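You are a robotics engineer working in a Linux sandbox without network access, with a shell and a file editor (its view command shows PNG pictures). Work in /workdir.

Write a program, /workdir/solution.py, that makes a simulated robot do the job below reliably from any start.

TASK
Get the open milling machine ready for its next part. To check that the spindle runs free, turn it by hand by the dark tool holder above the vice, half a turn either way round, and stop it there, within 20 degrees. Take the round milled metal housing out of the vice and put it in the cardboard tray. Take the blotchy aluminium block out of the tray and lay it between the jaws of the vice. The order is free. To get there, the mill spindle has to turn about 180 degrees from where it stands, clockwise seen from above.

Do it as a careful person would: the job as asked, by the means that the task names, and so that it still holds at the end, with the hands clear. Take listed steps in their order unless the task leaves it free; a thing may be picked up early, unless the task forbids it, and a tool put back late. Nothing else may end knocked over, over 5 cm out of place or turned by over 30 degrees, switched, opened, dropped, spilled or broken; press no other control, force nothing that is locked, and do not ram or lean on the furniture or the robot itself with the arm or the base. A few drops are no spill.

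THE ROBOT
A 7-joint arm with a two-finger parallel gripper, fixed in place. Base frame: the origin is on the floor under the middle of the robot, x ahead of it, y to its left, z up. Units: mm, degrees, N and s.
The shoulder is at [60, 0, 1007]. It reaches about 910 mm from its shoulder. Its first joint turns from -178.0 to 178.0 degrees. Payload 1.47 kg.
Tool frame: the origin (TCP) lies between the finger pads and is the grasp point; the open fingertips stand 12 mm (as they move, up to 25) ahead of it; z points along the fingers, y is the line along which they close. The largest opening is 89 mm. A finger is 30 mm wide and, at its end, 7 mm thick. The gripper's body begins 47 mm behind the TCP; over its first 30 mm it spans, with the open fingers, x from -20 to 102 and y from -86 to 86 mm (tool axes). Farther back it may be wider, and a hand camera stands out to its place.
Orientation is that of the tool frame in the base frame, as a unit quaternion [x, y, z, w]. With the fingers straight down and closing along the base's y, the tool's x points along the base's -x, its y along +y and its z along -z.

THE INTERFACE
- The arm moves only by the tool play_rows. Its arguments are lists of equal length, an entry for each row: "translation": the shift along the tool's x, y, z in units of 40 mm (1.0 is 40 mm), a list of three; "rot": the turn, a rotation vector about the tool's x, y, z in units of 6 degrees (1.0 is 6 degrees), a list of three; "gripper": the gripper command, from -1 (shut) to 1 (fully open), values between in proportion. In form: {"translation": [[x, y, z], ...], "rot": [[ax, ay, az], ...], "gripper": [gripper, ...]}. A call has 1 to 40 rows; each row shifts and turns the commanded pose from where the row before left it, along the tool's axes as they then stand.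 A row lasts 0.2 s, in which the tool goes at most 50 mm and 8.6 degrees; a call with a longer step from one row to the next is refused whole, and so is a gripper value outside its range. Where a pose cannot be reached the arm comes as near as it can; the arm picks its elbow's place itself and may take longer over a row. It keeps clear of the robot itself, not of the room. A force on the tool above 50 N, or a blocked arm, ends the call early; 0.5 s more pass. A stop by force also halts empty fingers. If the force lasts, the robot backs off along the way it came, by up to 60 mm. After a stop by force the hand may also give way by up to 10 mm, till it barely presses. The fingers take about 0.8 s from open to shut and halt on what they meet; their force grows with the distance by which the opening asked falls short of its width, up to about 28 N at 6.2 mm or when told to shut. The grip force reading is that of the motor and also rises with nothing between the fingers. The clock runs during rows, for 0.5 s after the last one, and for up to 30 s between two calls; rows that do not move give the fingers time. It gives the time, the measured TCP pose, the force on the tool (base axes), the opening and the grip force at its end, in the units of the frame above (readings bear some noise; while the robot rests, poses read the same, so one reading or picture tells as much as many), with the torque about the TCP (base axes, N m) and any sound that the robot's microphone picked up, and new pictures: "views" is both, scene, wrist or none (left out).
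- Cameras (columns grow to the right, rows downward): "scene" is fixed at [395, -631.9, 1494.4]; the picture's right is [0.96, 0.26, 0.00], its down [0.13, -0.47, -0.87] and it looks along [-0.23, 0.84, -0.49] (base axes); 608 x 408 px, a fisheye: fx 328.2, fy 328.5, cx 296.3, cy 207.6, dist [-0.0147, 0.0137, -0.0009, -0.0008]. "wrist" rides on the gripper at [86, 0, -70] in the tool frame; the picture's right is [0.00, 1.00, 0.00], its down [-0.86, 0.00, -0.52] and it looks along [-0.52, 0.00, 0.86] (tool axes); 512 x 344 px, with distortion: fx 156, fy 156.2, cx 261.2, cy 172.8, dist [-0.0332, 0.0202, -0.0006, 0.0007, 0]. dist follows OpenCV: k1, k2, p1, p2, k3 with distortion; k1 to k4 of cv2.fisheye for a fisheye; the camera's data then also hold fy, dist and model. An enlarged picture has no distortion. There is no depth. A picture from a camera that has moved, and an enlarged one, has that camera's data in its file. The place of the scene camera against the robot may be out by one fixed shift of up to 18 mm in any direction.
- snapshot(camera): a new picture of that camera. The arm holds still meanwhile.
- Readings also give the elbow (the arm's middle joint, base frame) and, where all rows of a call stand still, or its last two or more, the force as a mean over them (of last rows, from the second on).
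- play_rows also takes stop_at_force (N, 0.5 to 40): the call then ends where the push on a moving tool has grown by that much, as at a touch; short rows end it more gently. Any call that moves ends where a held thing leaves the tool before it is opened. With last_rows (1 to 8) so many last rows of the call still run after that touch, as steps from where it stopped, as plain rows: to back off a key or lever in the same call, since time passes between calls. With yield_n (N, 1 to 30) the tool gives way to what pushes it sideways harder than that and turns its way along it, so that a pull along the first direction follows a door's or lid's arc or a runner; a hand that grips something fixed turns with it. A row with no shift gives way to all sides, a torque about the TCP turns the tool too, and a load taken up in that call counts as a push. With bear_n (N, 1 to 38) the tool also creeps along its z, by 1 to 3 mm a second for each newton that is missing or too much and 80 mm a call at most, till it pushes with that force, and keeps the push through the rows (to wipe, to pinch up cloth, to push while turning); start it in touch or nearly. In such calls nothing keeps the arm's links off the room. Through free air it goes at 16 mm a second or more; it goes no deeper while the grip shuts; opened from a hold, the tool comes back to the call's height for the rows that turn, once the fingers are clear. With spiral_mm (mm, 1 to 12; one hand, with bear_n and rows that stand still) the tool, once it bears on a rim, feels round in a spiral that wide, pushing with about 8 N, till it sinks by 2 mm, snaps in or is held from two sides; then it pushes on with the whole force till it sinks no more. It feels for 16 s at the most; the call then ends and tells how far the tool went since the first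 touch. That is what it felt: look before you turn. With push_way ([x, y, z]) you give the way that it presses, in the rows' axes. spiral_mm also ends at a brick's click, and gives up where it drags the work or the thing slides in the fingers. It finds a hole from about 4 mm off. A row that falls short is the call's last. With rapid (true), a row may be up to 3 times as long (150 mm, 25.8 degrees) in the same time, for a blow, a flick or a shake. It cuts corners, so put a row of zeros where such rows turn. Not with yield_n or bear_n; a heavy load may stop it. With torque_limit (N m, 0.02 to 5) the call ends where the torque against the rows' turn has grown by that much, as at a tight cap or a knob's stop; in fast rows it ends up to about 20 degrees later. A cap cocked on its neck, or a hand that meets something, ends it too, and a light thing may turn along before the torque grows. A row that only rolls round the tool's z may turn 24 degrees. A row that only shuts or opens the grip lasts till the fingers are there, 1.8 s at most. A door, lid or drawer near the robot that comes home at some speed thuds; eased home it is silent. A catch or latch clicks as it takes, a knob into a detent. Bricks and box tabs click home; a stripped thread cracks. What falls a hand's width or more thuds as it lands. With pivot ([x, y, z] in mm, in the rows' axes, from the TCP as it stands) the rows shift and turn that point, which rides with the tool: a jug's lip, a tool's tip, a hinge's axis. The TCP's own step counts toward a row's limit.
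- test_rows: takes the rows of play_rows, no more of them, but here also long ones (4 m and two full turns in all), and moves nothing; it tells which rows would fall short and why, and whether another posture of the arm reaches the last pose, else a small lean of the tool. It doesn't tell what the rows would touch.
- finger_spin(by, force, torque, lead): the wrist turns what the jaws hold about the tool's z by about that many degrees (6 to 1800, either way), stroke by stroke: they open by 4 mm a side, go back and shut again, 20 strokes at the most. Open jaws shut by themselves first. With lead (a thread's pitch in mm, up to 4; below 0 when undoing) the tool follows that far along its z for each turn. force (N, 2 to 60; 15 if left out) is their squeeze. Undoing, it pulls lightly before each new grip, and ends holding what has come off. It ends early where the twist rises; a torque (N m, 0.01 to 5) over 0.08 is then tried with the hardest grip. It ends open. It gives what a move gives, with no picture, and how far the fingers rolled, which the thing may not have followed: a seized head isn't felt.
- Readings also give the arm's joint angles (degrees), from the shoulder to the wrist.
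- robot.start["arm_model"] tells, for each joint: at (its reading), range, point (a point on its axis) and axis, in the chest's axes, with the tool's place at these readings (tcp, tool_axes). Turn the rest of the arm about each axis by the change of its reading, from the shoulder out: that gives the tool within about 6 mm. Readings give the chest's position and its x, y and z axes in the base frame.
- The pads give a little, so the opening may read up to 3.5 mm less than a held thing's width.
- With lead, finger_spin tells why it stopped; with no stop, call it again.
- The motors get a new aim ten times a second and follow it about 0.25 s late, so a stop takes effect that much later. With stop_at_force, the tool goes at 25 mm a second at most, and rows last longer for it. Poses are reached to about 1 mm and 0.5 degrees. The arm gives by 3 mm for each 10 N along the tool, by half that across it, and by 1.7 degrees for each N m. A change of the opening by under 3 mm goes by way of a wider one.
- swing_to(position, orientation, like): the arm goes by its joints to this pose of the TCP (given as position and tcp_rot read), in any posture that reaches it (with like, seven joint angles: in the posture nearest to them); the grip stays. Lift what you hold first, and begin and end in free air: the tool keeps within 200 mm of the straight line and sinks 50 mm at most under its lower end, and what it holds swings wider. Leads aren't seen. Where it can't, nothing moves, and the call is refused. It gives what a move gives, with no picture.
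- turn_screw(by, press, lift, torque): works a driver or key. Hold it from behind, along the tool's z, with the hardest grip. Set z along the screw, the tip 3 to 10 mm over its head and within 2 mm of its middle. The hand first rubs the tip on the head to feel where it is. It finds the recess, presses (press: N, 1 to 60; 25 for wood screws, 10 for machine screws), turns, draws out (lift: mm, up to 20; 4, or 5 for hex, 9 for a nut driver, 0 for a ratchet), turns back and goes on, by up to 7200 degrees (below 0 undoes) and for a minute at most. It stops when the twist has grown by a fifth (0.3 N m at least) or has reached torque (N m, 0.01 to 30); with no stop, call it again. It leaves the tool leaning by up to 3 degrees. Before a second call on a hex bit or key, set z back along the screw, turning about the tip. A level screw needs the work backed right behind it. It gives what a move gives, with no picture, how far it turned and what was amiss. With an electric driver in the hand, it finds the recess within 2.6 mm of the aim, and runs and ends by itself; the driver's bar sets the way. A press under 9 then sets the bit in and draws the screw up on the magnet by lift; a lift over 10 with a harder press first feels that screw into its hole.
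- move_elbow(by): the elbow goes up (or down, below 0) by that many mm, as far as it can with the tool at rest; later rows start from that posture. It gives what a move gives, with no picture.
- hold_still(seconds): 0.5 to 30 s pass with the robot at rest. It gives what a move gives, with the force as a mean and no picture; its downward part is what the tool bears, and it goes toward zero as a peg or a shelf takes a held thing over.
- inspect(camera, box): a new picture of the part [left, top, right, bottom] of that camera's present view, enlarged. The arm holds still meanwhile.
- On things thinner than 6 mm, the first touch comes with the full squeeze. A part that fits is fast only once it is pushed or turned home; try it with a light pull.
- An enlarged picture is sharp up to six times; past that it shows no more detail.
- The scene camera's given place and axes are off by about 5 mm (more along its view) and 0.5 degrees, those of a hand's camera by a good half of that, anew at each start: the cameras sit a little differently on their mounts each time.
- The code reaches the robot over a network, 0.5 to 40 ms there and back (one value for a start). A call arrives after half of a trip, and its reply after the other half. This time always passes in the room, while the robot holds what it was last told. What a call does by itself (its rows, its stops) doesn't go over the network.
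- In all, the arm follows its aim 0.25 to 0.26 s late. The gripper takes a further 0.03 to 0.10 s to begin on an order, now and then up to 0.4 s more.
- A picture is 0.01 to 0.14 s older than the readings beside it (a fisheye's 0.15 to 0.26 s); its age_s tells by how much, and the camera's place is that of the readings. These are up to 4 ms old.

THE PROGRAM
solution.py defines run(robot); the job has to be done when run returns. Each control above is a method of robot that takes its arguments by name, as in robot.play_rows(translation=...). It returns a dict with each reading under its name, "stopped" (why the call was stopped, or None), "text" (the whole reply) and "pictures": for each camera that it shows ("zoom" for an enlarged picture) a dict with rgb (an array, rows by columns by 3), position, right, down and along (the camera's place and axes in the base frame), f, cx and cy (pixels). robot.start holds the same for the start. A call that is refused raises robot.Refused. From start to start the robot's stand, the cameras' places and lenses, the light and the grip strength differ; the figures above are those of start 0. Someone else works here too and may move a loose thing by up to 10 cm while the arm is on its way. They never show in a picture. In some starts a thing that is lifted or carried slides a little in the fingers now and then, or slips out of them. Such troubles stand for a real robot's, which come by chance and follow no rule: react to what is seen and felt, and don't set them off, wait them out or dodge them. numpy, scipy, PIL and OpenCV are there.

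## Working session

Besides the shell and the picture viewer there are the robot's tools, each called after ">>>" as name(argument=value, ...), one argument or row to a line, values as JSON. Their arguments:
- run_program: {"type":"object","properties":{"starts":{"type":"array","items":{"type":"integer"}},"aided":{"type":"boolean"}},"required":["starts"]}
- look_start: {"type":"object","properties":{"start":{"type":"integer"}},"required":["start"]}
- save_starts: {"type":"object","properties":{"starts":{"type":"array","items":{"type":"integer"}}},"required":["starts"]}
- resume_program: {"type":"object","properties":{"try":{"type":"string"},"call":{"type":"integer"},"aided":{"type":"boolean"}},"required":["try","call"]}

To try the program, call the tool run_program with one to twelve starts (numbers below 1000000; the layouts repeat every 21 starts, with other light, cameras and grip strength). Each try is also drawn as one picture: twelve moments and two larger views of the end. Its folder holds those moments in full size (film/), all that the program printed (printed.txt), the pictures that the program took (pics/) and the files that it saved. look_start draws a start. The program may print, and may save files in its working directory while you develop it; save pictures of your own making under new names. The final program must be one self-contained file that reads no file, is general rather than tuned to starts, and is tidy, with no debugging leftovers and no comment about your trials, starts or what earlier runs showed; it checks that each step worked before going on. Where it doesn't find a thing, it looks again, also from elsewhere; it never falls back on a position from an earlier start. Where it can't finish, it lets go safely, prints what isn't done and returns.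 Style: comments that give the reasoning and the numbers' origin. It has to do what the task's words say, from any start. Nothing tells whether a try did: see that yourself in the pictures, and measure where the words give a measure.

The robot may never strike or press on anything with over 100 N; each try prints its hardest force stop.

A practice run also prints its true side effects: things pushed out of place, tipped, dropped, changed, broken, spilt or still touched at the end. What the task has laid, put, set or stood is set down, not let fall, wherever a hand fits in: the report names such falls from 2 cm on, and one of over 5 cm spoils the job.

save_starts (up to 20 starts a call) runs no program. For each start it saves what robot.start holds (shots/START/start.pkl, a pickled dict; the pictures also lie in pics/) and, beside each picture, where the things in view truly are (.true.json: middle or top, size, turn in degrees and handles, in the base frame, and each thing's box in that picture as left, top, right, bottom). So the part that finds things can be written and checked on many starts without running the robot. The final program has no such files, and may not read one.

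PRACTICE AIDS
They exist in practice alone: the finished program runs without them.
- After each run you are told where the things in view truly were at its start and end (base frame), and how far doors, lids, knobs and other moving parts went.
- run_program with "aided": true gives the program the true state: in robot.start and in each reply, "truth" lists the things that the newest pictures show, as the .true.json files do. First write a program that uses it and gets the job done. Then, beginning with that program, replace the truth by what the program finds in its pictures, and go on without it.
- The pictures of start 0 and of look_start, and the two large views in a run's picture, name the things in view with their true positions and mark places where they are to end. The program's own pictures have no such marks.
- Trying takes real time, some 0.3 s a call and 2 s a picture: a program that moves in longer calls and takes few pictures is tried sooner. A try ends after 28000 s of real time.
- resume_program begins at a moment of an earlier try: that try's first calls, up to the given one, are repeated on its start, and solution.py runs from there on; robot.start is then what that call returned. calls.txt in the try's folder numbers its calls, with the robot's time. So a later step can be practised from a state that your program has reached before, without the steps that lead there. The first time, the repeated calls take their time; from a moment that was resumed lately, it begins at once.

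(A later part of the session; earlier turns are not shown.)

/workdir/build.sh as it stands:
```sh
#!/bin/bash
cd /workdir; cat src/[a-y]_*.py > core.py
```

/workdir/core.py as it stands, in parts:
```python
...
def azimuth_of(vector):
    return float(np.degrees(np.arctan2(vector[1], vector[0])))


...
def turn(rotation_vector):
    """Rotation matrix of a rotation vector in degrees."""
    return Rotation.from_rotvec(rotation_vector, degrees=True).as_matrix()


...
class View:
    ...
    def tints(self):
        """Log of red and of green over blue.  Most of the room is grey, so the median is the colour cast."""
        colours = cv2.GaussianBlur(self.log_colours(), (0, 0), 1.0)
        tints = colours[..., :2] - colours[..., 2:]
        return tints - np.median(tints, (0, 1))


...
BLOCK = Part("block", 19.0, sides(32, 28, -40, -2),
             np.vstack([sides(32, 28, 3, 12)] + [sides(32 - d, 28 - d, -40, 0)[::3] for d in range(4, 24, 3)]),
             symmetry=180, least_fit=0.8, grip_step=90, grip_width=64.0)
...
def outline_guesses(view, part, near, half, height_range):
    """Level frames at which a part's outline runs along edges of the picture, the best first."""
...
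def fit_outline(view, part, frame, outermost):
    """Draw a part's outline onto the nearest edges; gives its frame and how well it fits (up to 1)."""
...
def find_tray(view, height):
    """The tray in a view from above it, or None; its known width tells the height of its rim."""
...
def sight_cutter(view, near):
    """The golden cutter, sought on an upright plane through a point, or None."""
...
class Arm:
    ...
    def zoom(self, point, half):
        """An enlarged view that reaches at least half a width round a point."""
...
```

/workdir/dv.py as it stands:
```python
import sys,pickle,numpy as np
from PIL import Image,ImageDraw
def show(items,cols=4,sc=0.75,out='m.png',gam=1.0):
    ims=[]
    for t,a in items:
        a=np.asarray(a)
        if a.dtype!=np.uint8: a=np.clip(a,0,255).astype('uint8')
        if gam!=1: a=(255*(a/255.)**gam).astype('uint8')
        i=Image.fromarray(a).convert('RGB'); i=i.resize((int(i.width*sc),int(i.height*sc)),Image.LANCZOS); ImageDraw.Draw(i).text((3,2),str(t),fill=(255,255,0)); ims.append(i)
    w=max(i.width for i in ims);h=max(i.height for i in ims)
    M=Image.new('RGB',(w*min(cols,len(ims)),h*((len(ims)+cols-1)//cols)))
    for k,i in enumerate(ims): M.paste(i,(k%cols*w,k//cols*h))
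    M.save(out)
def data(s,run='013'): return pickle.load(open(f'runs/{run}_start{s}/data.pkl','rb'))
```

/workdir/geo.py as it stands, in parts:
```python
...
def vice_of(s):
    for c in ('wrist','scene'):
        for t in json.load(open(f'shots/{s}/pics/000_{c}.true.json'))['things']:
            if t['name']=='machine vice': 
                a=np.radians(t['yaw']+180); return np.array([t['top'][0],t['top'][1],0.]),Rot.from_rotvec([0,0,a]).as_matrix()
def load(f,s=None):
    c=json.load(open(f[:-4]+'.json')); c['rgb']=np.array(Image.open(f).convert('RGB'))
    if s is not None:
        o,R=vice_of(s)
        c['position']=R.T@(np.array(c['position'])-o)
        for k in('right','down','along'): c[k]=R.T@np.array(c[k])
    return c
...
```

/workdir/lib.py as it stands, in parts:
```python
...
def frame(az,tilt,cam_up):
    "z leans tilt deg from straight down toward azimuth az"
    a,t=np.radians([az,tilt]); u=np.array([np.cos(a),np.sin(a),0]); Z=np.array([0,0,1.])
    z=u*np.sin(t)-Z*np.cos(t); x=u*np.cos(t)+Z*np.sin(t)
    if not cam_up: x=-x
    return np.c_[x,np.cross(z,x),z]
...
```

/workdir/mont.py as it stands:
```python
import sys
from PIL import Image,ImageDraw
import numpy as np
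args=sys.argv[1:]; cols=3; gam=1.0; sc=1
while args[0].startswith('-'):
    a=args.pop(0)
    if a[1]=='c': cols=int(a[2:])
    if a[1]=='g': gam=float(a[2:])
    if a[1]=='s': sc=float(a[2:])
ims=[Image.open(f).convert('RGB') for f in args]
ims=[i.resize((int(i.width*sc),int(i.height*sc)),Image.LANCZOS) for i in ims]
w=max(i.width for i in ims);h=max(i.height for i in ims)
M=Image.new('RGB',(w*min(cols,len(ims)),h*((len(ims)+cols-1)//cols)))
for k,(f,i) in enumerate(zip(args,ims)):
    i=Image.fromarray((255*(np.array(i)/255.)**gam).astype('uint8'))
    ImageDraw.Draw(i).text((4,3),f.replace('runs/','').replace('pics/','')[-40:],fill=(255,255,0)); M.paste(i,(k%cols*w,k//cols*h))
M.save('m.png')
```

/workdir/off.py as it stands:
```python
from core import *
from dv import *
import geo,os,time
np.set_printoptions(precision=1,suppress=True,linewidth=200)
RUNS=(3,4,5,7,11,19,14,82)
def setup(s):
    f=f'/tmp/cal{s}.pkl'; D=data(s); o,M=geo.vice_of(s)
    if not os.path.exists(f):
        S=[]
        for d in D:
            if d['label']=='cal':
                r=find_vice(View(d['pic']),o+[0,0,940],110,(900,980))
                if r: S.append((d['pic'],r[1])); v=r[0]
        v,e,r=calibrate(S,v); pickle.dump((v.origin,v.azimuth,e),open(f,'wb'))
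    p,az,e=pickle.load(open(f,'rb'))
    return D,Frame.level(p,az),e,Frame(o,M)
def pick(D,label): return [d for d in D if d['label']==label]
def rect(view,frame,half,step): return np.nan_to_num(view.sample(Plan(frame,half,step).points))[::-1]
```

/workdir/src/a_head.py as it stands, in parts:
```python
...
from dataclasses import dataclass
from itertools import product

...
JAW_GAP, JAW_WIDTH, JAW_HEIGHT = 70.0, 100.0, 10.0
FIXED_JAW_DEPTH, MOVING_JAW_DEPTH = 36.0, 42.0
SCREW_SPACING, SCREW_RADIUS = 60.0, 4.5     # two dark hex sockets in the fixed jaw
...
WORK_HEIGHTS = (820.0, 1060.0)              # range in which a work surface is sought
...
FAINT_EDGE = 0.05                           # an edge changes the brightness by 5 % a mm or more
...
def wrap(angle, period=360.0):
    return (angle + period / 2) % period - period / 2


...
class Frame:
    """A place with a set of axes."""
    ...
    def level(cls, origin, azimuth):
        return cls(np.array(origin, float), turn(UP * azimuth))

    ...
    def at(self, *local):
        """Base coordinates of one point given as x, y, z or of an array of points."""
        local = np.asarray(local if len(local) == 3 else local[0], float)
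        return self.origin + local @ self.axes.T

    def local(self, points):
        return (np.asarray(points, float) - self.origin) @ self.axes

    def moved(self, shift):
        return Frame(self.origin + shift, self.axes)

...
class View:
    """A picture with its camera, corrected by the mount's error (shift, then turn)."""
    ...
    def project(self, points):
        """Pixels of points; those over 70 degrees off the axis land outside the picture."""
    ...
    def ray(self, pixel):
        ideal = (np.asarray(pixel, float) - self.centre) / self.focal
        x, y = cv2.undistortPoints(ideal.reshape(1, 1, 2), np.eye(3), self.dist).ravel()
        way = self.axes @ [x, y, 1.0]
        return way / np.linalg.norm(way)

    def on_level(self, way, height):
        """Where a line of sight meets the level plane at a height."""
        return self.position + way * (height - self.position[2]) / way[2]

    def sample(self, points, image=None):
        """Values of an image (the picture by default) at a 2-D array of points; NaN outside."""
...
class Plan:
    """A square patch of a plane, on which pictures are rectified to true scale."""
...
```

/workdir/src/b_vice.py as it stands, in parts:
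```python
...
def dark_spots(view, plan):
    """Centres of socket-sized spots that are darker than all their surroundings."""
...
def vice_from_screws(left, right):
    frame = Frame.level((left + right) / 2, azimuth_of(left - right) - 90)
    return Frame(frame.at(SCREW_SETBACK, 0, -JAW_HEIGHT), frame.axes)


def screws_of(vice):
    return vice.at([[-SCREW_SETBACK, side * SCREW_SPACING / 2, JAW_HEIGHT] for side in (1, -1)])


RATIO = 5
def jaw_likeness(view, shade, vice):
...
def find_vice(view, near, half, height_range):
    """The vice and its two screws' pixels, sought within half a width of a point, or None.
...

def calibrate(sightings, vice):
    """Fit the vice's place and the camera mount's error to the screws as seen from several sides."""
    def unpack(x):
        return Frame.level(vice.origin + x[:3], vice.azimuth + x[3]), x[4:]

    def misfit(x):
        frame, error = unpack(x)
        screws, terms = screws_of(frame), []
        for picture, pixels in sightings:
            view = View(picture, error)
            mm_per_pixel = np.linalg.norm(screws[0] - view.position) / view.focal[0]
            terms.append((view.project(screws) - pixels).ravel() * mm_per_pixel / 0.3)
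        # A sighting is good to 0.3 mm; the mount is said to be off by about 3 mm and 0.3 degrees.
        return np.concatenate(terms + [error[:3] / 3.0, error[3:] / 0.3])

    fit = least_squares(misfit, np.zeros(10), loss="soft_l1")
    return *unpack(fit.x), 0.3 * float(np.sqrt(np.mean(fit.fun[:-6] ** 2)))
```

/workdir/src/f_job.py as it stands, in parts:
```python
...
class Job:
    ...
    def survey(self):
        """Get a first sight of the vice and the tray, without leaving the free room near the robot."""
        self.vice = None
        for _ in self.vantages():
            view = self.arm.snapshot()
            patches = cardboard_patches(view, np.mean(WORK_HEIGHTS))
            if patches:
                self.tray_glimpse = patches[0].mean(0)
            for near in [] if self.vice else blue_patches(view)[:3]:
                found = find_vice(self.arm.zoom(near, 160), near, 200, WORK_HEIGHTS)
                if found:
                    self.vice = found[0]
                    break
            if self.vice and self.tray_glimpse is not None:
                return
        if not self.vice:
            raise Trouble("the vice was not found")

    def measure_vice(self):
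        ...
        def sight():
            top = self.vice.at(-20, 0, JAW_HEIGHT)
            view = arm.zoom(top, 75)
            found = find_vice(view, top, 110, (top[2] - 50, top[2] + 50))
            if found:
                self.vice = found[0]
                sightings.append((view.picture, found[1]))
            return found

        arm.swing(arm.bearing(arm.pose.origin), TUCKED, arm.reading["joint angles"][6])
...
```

View /workdir/m.png

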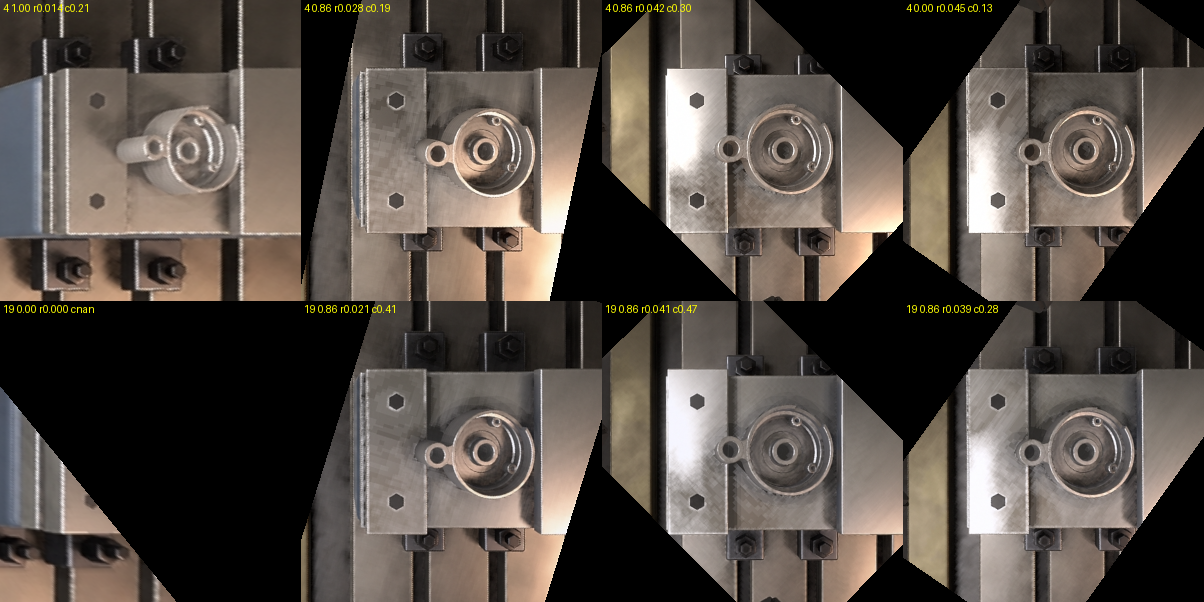

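```bash
cd /workdir && python - <<'E'
p='src/b_vice.py'; s=open(p).read()
old=s[s.index("RATIO = 5"):s.index("def calibrate")]
new='''def jaw_is_plain(view, shade, vice):
    """Whether the fixed jaw's top is smooth but for two solid sockets, as lettering and buttons are not."""
    plan = Plan(Frame(screws_of(vice).mean(0), vice.axes), 45, 0.5)
    values = cv2.GaussianBlur(view.sample(plan.points, shade), (0, 0), 1.2 / plan.step)
    x, y, _ = np.moveaxis(plan.frame.local(plan.points), -1, 0)
    from_socket = np.hypot(x, np.abs(y) - SCREW_SPACING / 2) / SCREW_RADIUS
    top = (x > -13) & (x < 6) & (from_socket > 2)       # a part in the vice may overlap the rest
    roughness = np.percentile(np.nan_to_num(np.hypot(*np.gradient(values, plan.step))[top]), 80)
    contrast = (np.percentile(values[(from_socket > 1.5) & (from_socket < 2)], 20)
                - np.percentile(values[from_socket < 0.5], 80))
    return contrast > 7 * roughness                     # more than the top changes over 7 mm


def jaw_outline_seen(view, shade, vice):
    """The share of the jaws' seven edges that show within 3.5 mm of where they belong."""
    gap, side = JAW_GAP / 2, JAW_WIDTH / 2
    front, back = -gap - FIXED_JAW_DEPTH, gap + MOVING_JAW_DEPTH
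    lines = [((x, -side), (x, side), 0) for x in (front, -gap, gap)]
    lines += [((x0, y), (x1, y), 1) for y in (-side, side) for x0, x1 in ((front, -gap), (gap, back))]
    offsets, support = np.arange(-3.5, 3.6, 0.5), []
    for start, end, across in lines:
        line = np.linspace(vice.at(*start, JAW_HEIGHT), vice.at(*end, JAW_HEIGHT), 16)
        profiles = view.sample(line[:, None] + offsets[:, None] * vice.axes[:, across], shade)
        slopes = np.nan_to_num(np.gradient(profiles, offsets, axis=1))
        support.append(np.abs(np.median(slopes, 0)).max())
    return float(np.mean(np.clip(np.array(support) / FAINT_EDGE, 0, 1)))


def supposed_vices(view, near, half):
    """A vice for each pair of dark spots within half a width of a point.

    Rectified on any level plane, the screws show as two dark spots; their known
    spacing then gives the true height.  The fixed jaw faces the robot.
    """
    for pair in combinations(dark_spots(view, Plan(Frame.level(near, 0), half, half / 250)), 2):
        scale = SCREW_SPACING / max(np.linalg.norm(pair[0] - pair[1]), 1.0)
        left, right = (view.position + (spot - view.position) * scale for spot in pair)
        yield vice_from_screws(*((left, right) if np.cross(right, left)[2] > 0 else (right, left)))


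def recognise_vice(view, near):
    """The vice within 200 mm of a point, or None.  From afar all of its jaws must show."""
    shade = view.shade()
    fits = [(jaw_outline_seen(view, shade, vice), vice) for vice in supposed_vices(view, near, 200)
            if WORK_HEIGHTS[0] < vice.origin[2] < WORK_HEIGHTS[1] and jaw_is_plain(view, shade, vice)]
    seen, vice = max(fits, key=lambda fit: fit[0], default=(0, None))
    return vice if seen > 0.8 else None


def track_vice(view, known):
    """The vice as one more view places it, or None if that is not where it was seen before."""
    shade = view.shade()
    fits = [(jaw_outline_seen(view, shade, vice), vice)
            for vice in supposed_vices(view, screws_of(known).mean(0), 90)
            if np.linalg.norm(vice.origin - known.origin) < 40 and abs(wrap(vice.azimuth - known.azimuth)) < 8]
    seen, vice = max(fits, key=lambda fit: fit[0], default=(0, None))
    return vice if seen > 0.6 else None


'''
s=s.replace(old,new); open(p,'w').write(s)
p='src/a_head.py'; s=open(p).read()
s=s.replace("from itertools import product","from itertools import combinations, product"); open(p,'w').write(s)
p='src/f_job.py'; s=open(p).read()
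s=s.replace('''                found = find_vice(self.arm.zoom(near, 160), near, 200, WORK_HEIGHTS)
                if found:
                    self.vice = found[0]
                    break
''','''                self.vice = recognise_vice(self.arm.zoom(near, 160), near)
                if self.vice:
                    break
''')
s=s.replace('''            top = self.vice.at(-20, 0, JAW_HEIGHT)
            view = arm.zoom(top, 75)
            found = find_vice(view, top, 110, (top[2] - 50, top[2] + 50))
            if found:
                self.vice = found[0]
                sightings.append((view.picture, found[1]))
            return found
''','''            view = arm.zoom(self.vice.at(-20, 0, JAW_HEIGHT), 80)
            found = track_vice(view, self.vice)
            if found:
                self.vice = found
                sightings.append((view.picture, view.project(screws_of(found))))
            return found
''')
open(p,'w').write(s)
E
./build.sh; cat > t16.py <<'E'
from off import *
import glob
for s in (19,82):
  out=[]
  for f in sorted(glob.glob(f'runs/015_start{s}/pics/*zoom.png')):
    V=View(geo.load(f)); n=V.on_level(V.ray((256,172)),940)
    r=recognise_vice(V,n)
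    if r: out.append(f[-12:-9]+str(r.origin))
  print('neg',s,out)
for s in RUNS:
    D=data(s); o,M=geo.vice_of(s); out=[]; T=Frame(o+[0,0,930],M)
    for d in D:
        V=View(d['pic'])
        if d['label'] in('far','cal'):
            r=recognise_vice(V,o+[0,0,940]); t=track_vice(V,T.moved(np.array([10,-12,15])))
            out.append('/'.join('%.0f'%np.linalg.norm(x.origin-T.origin) if x else '-' for x in (r,t)))
        elif d['label'] in ('carry','block','housing in tray'):
            r=recognise_vice(V,V.on_level(V.ray((256,172)),940))
            if r and np.linalg.norm(r.origin-T.origin)>15: out.append('FALSE')
    print(s,*out)
E
python t16.py; cat runs/015_start22/calls.txt | head -40; cat runs/015_start22/printed.txt
```

```text
neg 19 []
neg 82 []
3 4/4 1/1 2/2 2/1 2/2 -/2
4 4/4 -/4 3/3 -/4 -/4 -/5
5 3/3 4/4 3/3 3/3 4/4 -/4
7 5/5 3/3 3/3 4/4 3/3 -/3
11 5/5 3/3 3/3 3/3 3/3 -/3
19 -/- 3/3 4/4 4/4 4/3 -/4
14 2/2 3/3 3/3 4/4 3/3 -/4
82 -/- 4/4 3/3 3/3 3/3 -/3
1 0.0 s snapshot
2 0.2 s inspect
3 2.5 s swing_to
4 5.8 s swing_to
5 5.8 s inspect
6 8.2 s play_rows
7 8.2 s inspect
8 11.4 s play_rows
9 11.4 s inspect
10 13.5 s play_rows
11 13.5 s inspect
12 15.7 s play_rows
13 15.7 s inspect
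14 19.9 s swing_to
15 21.4 s play_rows
16 23.9 s play_rows
17 23.9 s inspect
18 25.2 s play_rows
19 26.1 s play_rows
20 26.1 s inspect
21 27.7 s play_rows
22 27.7 s inspect
23 29.7 s play_rows
24 29.7 s inspect
25 31.1 s play_rows
26 33.2 s play_rows
27 34.5 s play_rows
28 36.6 s play_rows
29 36.6 s inspect
30 38.2 s play_rows
31 40.4 s play_rows
32 41.7 s play_rows
33 43.8 s play_rows
34 43.8 s inspect
35 45.4 s play_rows
36 47.5 s play_rows
37 49.2 s play_rows
38 51.3 s play_rows
39 51.3 s inspect
40 52.9 s play_rows
vice [501.5 289.8 929.1] 44.8 5 0.11
nut [  1.5  -0.5 325.1]
The spindle has turned 180 degrees. 190
found housing [ 1.1  0.  22. ] -180 0.9
grasp [-1.5  1.6 36.9] -10 50 50.5 0.96
tray [-751. -481.  -66.] 299
tray touch -0.2
tray [-750. -451.  -61.] 366
found housing [-752.6 -543.2  -47.5] 101 1.0
tray [-750. -445.  -61.] 364
found block [-751.  -424.4  -47.6] 0 0.97
grasp [-750.6 -422.2  -32.4] -90 64 63.8 0.93
in hand [-0.2  0.9  0.4] 0.87
vice touch 1.7 -0.1 3.1
found block [-1.1 -0.3 21. ] 90 0.94
done 143.8
```

```bash
cd /workdir && ls runs/015_start22 runs/015_start22/pics runs/015_start22/film | head -90; python mont.py -c3 -s0.8 -g0.8 $(ls runs/015_start22/pics/*zoom.png | sed -n 7,15p)
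```

```text
runs/015_start22:
calls.txt
film
film.png
pics
printed.txt
solution.py

runs/015_start22/film:
00_0s.png
01_11s.png
02_25s.png
03_37s.png
04_47s.png
05_58s.png
06_75s.png
07_87s.png
08_102s.png
09_115s.png
10_133s.png
11_144s.png

runs/015_start22/pics:
000_scene.json
000_scene.png
000_wrist.json
000_wrist.png
001_wrist.json
001_wrist.png
002_zoom.json
002_zoom.png
006_zoom.json
006_zoom.png
008_zoom.json
008_zoom.png
011_zoom.json
011_zoom.png
013_zoom.json
013_zoom.png
015_zoom.json
015_zoom.png
020_zoom.json
020_zoom.png
024_zoom.json
024_zoom.png
026_zoom.json
026_zoom.png
028_zoom.json
028_zoom.png
035_zoom.json
035_zoom.png
041_zoom.json
041_zoom.png
047_zoom.json
047_zoom.png
054_zoom.json
054_zoom.png
060_zoom.json
060_zoom.png
066_zoom.json
066_zoom.png
073_zoom.json
073_zoom.png
075_zoom.json
075_zoom.png
084_wrist.json
084_wrist.png
086_wrist.json
086_wrist.png
095_wrist.json
095_wrist.png
097_zoom.json
097_zoom.png
100_wrist.json
100_wrist.png
102_zoom.json
102_zoom.png
104_zoom.json
104_zoom.png
113_zoom.json
113_zoom.png
121_zoom.json
121_zoom.png
```

View /workdir/m.png

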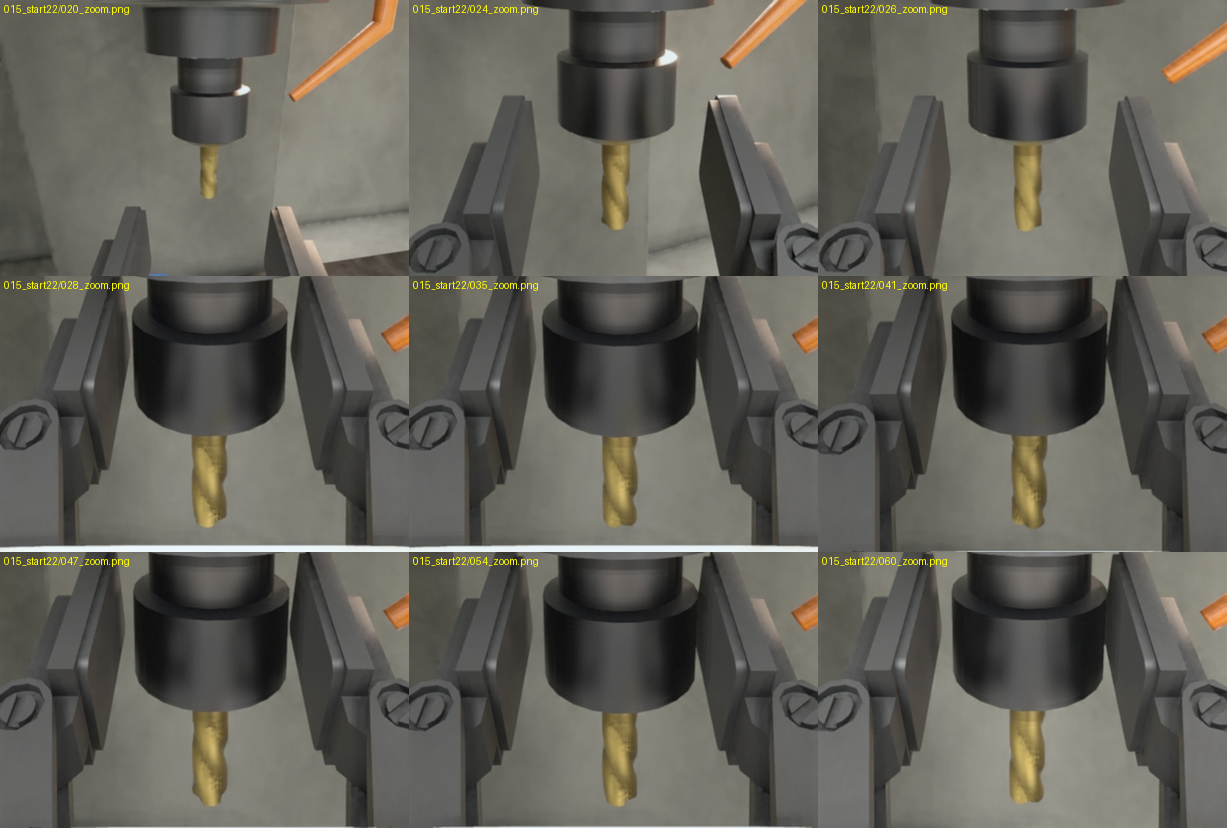

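```bash
cd /workdir && cat > t18.py <<'E'
from off import *
import glob,sys
for run in ('015_start22','015_start40','015_start5','015_start7','014_start0'):
    s=int(run.split('start')[1]); o,M=geo.vice_of(s); near=o+[0,0,1258]; out=[]
    for f in sorted(glob.glob(f'runs/{run}/pics/*zoom.png'))[6:16]:
        V=View(geo.load(f)); c=sight_cutter(V,near)
        if c: out.append('%s:%.0f(az%.0f)'%(f[-12:-9],wrap(c.turn,120),wrap(azimuth_of(c.way)-azimuth_of(M[:,0]))))
    print(run,*out)
E
python t18.py; cat v3.py | head -40
```

```text
015_start22 020:50(az-13) 024:59(az-25) 026:31(az5) 028:-45(az5) 035:44(az5) 041:8(az5) 047:-23(az5) 054:-50(az5) 060:40(az5) 066:6(az5)
015_start40 020:33(az-17) 024:44(az-24) 026:5(az6) 028:50(az6) 035:22(az7) 041:-14(az7) 047:-34(az6) 053:51(az6) 060:24(az7) 066:-12(az7)
015_start5 020:15(az-6) 024:51(az-23) 026:6(az7) 028:54(az7) 035:31(az5) 041:-10(az5) 047:-34(az5) 053:54(az5) 060:27(az5) 066:-10(az5)
015_start7 020:24(az-11) 024:45(az-23) 026:8(az7) 028:58(az7) 035:29(az8) 041:-8(az8) 047:-35(az9) 054:54(az8) 060:29(az10) 066:-6(az9)
014_start0 020:12(az-1) 024:51(az-23) 026:13(az7) 029:56(az6) 035:35(az6) 041:-2(az6) 048:-26(az6) 054:-59(az6) 060:35(az6) 067:0(az6)
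from off import *
for s in RUNS:
    D,v,e,T=setup(s); near=v.at(0,0,325)+[5,-4,10]
    S=[sight_cutter(View(d['pic'],e),near) for d in pick(D,'holder')+pick(D,'cutter')[:1]]
    S=[x for x in S if x]; n=nut_centre(S,near)
    print(s,len(S),T.local(n),[ '%.1f'%((T.origin-x.eye)@heading(azimuth_of(x.way)+90)) for x in S],[round(T.local(nut_centre([x],T.at(0,0,1255)))[2],1) for x in S],end=' ')
    W=[sight_cutter(View(d['pic'],e),T.at(0,0,1252.5)) for d in pick(D,'cutter')]
    print(wrap(np.diff([w.turn if w else np.nan for w in W]),120),wrap(np.diff([w.turn if w else np.nan for w in W]),120).sum().round())
```

```bash
cd /workdir && ls runs/015_start7/pics/*.png | tail -22 | tr '\n' ' '; tail -32 runs/015_start7/calls.txt | tr '\n' ';'; cat runs/015_start7/printed.txt | head -12; python mont.py -c3 -s0.8 -g0.7 $(ls runs/015_start7/pics/*zoom.png | tail -12 | sed -n '2~2p')
```

```text
runs/015_start7/pics/026_zoom.png runs/015_start7/pics/028_zoom.png runs/015_start7/pics/035_zoom.png runs/015_start7/pics/041_zoom.png runs/015_start7/pics/047_zoom.png runs/015_start7/pics/054_zoom.png runs/015_start7/pics/060_zoom.png runs/015_start7/pics/066_zoom.png runs/015_start7/pics/072_zoom.png runs/015_start7/pics/075_zoom.png runs/015_start7/pics/088_zoom.png runs/015_start7/pics/089_zoom.png runs/015_start7/pics/092_zoom.png runs/015_start7/pics/093_zoom.png runs/015_start7/pics/096_zoom.png runs/015_start7/pics/097_zoom.png runs/015_start7/pics/099_zoom.png runs/015_start7/pics/100_zoom.png runs/015_start7/pics/103_zoom.png runs/015_start7/pics/104_zoom.png runs/015_start7/pics/107_zoom.png runs/015_start7/pics/108_zoom.png 57 78.2 s swing_to;58 80.3 s play_rows;59 80.3 s inspect;60 82.1 s play_rows;61 82.1 s inspect;62 83.2 s play_rows;63 84.6 s play_rows;64 86.1 s play_rows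;65 87.5 s play_rows;66 88.2 s play_rows;67 90.6 s play_rows;68 91.7 s hold_still;69 92.5 s play_rows;70 94.4 s play_rows;71 95.5 s play_rows;72 95.6 s inspect;73 96.0 s inspect;74 100.6 s play_rows;75 100.6 s inspect;76 101.0 s inspect;77 105.9 s play_rows;78 106.0 s inspect;79 106.4 s inspect;80 111.3 s play_rows;81 111.3 s inspect;82 111.8 s inspect;83 117.1 s play_rows;84 117.1 s inspect;85 117.6 s inspect;86 122.7 s play_rows;87 122.7 s inspect;88 123.1 s inspect;vice [501.9 290.3 929.3] 45.1 5 0.22
nut [ 3.800e+00 -1.000e-01  3.232e+02]
The spindle has turned 180 degrees. 181
found housing [ 0.8 -0.3 22.1] -180 0.94
grasp [-3.7 -0.5 38.3] -10 50 50.7 0.93
Trying again: the part slipped out of the fingers
Traceback (most recent call last):
  File "solution.py", line 1130, in run
```

View /workdir/m.png

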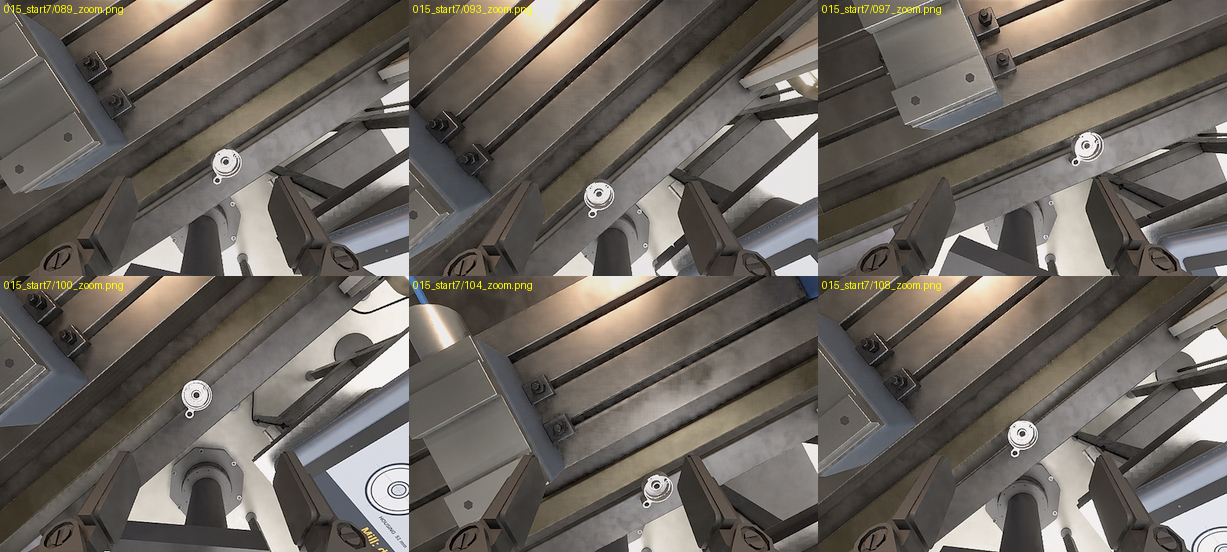

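View /workdir/start0/pics/000_scene.png

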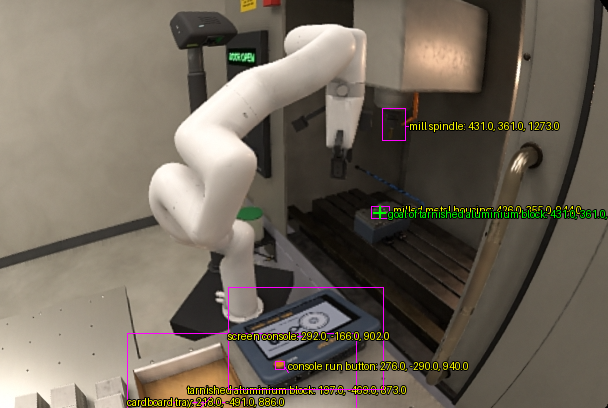

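```bash
cd /workdir && cat > t19.py <<'E'
from off import *
import glob
o,M=geo.vice_of(7); T=Frame(o,M)
Vs=[View(geo.load(f)) for f in sorted(glob.glob('runs/015_start7/pics/*zoom.png'))[-12:]][1::2]
for V in Vs: print(T.local(V.position),end=' ')
us=np.arange(-330,-40,1.0); zs=np.arange(400,940,3.0); vs=np.arange(-240,-40,4.0)
cost=np.zeros((len(zs),len(us)))
for i,z in enumerate(zs):
    U,Vv=np.meshgrid(us,vs); P=T.at(np.stack([U,Vv,np.full_like(U,z)],-1))
    S=np.array([V.sample(P,cv2.GaussianBlur(V.shade(),(0,0),0.8)) for V in Vs])
    G=np.gradient(S,axis=2)
    import warnings; warnings.simplefilter('ignore')
    g=np.nanmedian(G,1)  # views x us
    m=np.nanmean(g,0); cost[i]=np.nan_to_num(m**2/(np.nanmean(g**2,0)+1e-5)*np.abs(m)**0.5*(np.isfinite(g).sum(0)>=4))
img=(np.clip(cost/0.25,0,1)*255)[::-1]
img=cv2.resize(img,None,fx=3,fy=6,interpolation=cv2.INTER_NEAREST)
img=np.dstack([img]*3).astype('uint8').copy()
for z in range(400,940,50): y=int((zs[-1]-z)*2); cv2.putText(img,str(z),(0,y),0,0.4,(255,255,0)); img[y,::6]=(255,0,0)
for u in range(-320,-40,40): x=int((u-us[0])*3); cv2.putText(img,str(u),(x,12),0,0.4,(255,255,0)); img[::6,x]=(255,0,0)
show([('',img)],1,0.8)
E
python t19.py
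```

```text
[-131.  -143.9 1115.6] [-131.  -232.9 1120.2] [-131.4  -53.  1115.9] [-219.7 -148.7 1118.9] [ -42.7 -142.7 1119. ] [-161.8 -174.1 1120.1] 
```

View /workdir/m.png

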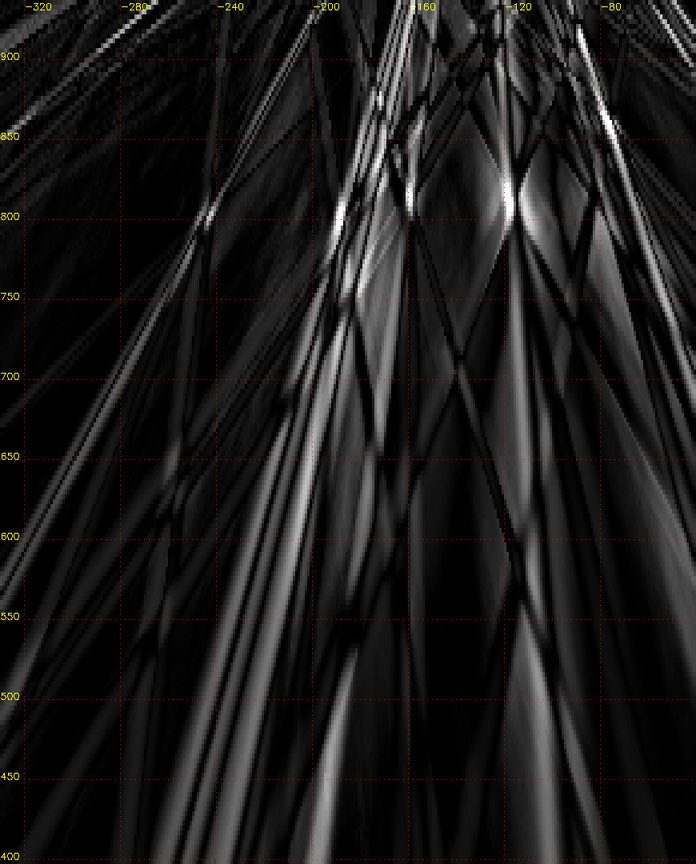

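```bash
cd /workdir && cat runs/015_start5/printed.txt; ls runs/015_start5/pics/*zoom.png | tail -14 | tr '\n' ' ';  python mont.py -c3 -s0.8 -g0.8 $(ls runs/015_start5/pics/*zoom.png | tail -9)
```

```text
vice [466.2 326.2 929.3] 45.2 5 0.1
nut [-4.00e-01 -2.00e-01  3.26e+02]
The spindle has turned 179 degrees. 183
found housing [ 1.2 -0.5 21.9] -180 0.9
grasp [-2.6 -0.1 36.2] -11 50 50.7 0.93
Trying again: the part slipped out of the fingers
found housing [ 8.  -1.1 18.6] -177 0.96
grasp [ 3.6 -1.  30.5] -6 50 51.0 0.75
tray [-754. -441.  -67.] 368
tray touch -6.6
tray [-752. -440.  -61.] 361
found housing [-755.5 -535.9  -48.1] 97 0.99
tray [-754. -440.  -66.] 369
found block [-753.9 -419.   -46.9] 0 0.97
grasp [-753.2 -415.5  -37.7] -90 64 63.6 0.96
Trying again: the part slipped out of the fingers
tray [-753. -440.  -61.] 361
found block [-756.3 -423.2  -46.6] 4 0.97
grasp [-757.7 -421.1  -30.9] -86 64 63.5 0.96
in hand None 0.76
in hand None 0.71
in hand None 0.78
vice touch 5.9 0.2 2.9
found block [ 0.8 -1.2 20.2] 90 0.93
done 180.1
runs/015_start5/pics/066_zoom.png runs/015_start5/pics/072_zoom.png runs/015_start5/pics/075_zoom.png runs/015_start5/pics/087_zoom.png runs/015_start5/pics/089_zoom.png runs/015_start5/pics/111_zoom.png runs/015_start5/pics/115_zoom.png runs/015_start5/pics/117_zoom.png runs/015_start5/pics/131_zoom.png runs/015_start5/pics/134_zoom.png runs/015_start5/pics/142_zoom.png runs/015_start5/pics/144_zoom.png runs/015_start5/pics/146_zoom.png runs/015_start5/pics/154_zoom.png 
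```

View /workdir/m.png

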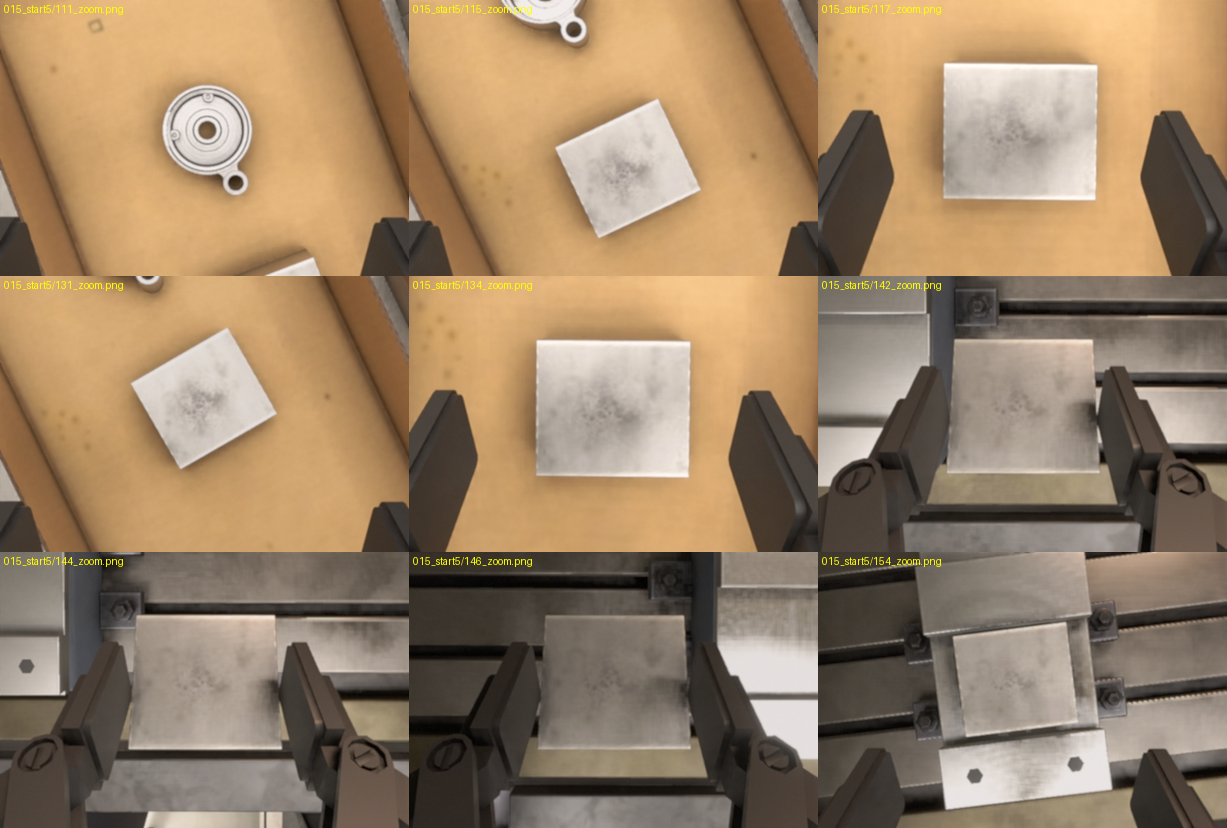

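```bash
cd /workdir && cat > t20.py <<'E'
from off import *
import glob
def tilt(T,f): n=T.axes.T@f.axes[:,2]; return np.degrees(np.arcsin(n[:2]))
items=[]
for run,names in (('015_start5',('142','144','146')),('015_start22',('113',)),('015_start40',None),('014_start0',None)):
    s=int(run.split('start')[1]); o,M=geo.vice_of(s); T=Frame(o+[0,0,930],M)
    fs=[f'runs/{run}/pics/{n}_zoom.png' for n in names] if names else sorted(glob.glob(f'runs/{run}/pics/*zoom.png'))[-2:-1]
    for f in fs:
        V=View(geo.load(f)); top=V.on_level(V.ray((256,172)),1018)
        G=outline_guesses(V,BLOCK,top,22,top[2]+np.array([-18,8]))[:5]
        out=[]
        for pitch in (0,-10,10):
            fits=[fit_outline(V,BLOCK,Frame(g.origin,turn(T.axes[:,1]*pitch)@g.axes),om) for g in G for om in (False,True)]
            fr,q=max(fits,key=lambda x:x[1]); out.append(f'{q:.2f} {T.local(fr.origin)} {tilt(T,fr)}')
        print(run,f[-12:-9],*out,sep=' | ')
        im=V.rgb.copy()
        for p in V.project(fr.at(BLOCK.edges[:,:3])): cv2.circle(im,tuple(int(x) for x in p),1,(0,255,0),-1)
        items.append((run,im))
show(items,3,0.8)
E
python t20.py
```

```text
015_start5 | 142 | 0.65 [  -3.8 -113.2   83.4] [ 4.6 -2.4] | 0.66 [  -4.3 -113.3   83.3] [ 2.7 -3.9] | 0.66 [  -7.8 -106.3   73.1] [7.6 0. ]
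015_start5 | 144 | 0.67 [ -43.5 -138.    68.7] [ 0.2 -0.2] | 0.63 [ -43.4 -137.8   68.9] [ 0.1 -0.2] | 0.56 [ -43.1 -136.5   75.9] [ 1.6 -0.2]
015_start5 | 146 | 0.65 [-10.2 114.9  71.1] [1.  1.5] | 0.68 [-10.1 114.9  71.4] [0.5 1.6] | 0.61 [ -9.8 116.1  78.9] [7. 1.]
015_start22 | 113 | 0.70 [  -0.1 -109.5   72.5] [-3.8 -0.5] | 0.71 [  -0.1 -109.6   72.5] [-3.8 -0.5] | 0.71 [  -0.1 -109.6   72.4] [-3.7 -0.6]
015_start40 | 111 | 0.85 [   1.7 -114.2   73. ] [ 2.7 -0.3] | 0.85 [   1.7 -114.2   73. ] [ 2.7 -0.2] | 0.85 [   1.7 -114.2   73. ] [ 2.7 -0.2]
014_start0 | 113 | 0.86 [  -7.4 -106.9   67.9] [ 2.6 -0.2] | 0.85 [  -7.4 -106.9   67.9] [ 2.6 -0.2] | 0.86 [  -7.4 -106.9   67.9] [2.7 0. ]
```

View /workdir/m.png

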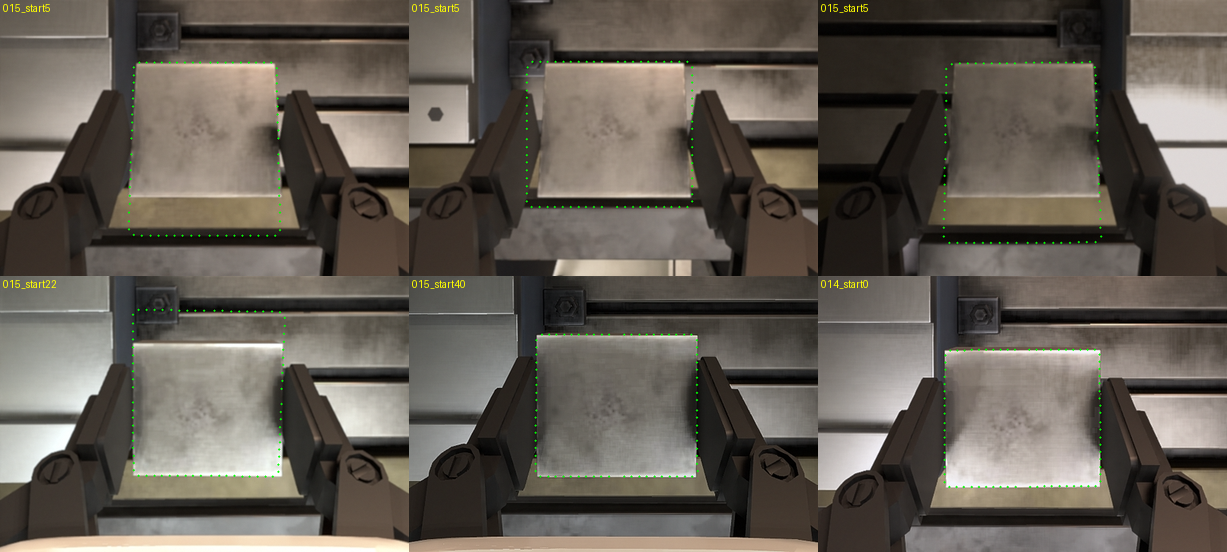

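```bash
cd /workdir && sed -i 's/256,172)),1018)/256,172)),1001)/' t20.py && python t20.py
```

```text
015_start5 | 142 | 0.76 [  -4.8 -107.4   60.1] [ 4.7 -1.9] | 0.76 [  -4.8 -107.4   60.2] [ 4.3 -2.2] | 0.76 [  -4.7 -107.3   60.2] [ 4.7 -1.7]
015_start5 | 144 | 0.71 [ -43.8 -139.6   65.7] [ 5.2 -1.8] | 0.70 [ -43.9 -139.7   65.7] [ 4.3 -3.3] | 0.66 [ -43.5 -138.1   68.5] [ 0.6 -0.3]
015_start5 | 146 | 0.79 [ -6.8 116.7  62.3] [3.4 1.4] | 0.81 [ -6.9 115.7  57.8] [ 7.1 -0.1] | 0.75 [ -6.8 116.8  62.3] [3.7 1.6]
015_start22 | 113 | 0.86 [  -9.5 -109.6   58.2] [3.6 0.5] | 0.87 [  -9.5 -109.6   58.2] [3.6 0.5] | 0.87 [  -9.5 -109.6   58.2] [3.6 0.6]
015_start40 | 111 | 0.85 [   1.7 -114.2   73. ] [ 2.7 -0.3] | 0.86 [   1.6 -114.2   72.8] [ 2.6 -0.6] | 0.85 [   1.8 -114.2   73.1] [ 2.7 -0.1]
014_start0 | 113 | 0.88 [  -7.4 -106.9   68. ] [ 2.5 -0. ] | 0.86 [  -7.4 -106.9   67.9] [ 2.6 -0.3] | 0.86 [  -7.4 -106.9   67.9] [ 2.6 -0.2]
```

```bash
cd /workdir && cat > t21.py <<'E'
from off import *
import glob
items=[]
for run in ('015_start22','015_start5','015_start40'):
    s=int(run.split('start')[1]); o,M=geo.vice_of(s); T=Frame(o+[0,0,930],M)
    for f in sorted(glob.glob(f'runs/{run}/pics/*wrist.png'))[2:4]:
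        V=View(geo.load(f)); t=find_tray(V,930); im=V.rgb.copy()
        tn=V.tints(); m=(tn[...,0]>0.42)&(tn[...,1]>0.22); im[m]=(im[m]*[0.6,1,1.6]).clip(0,255)
        for z,c in ((-67,(0,255,0)),(-18,(255,0,0))):
            P=[T.at(-753+a*103,-452+b*229,z) for a,b in ((1,1),(1,-1),(-1,-1),(-1,1),(1,1))]
            for p,q in zip(P,P[1:]):
                for x in V.project(np.linspace(p,q,40)):
                    if x[0]>0: cv2.circle(im,tuple(int(k) for k in x),1,c,-1)
        items.append((f'{run} {T.local(t.frame.origin)} {t.length:.0f}',im))
show(items,3,0.8)
E
python t21.py
```

```text
(no output)
```

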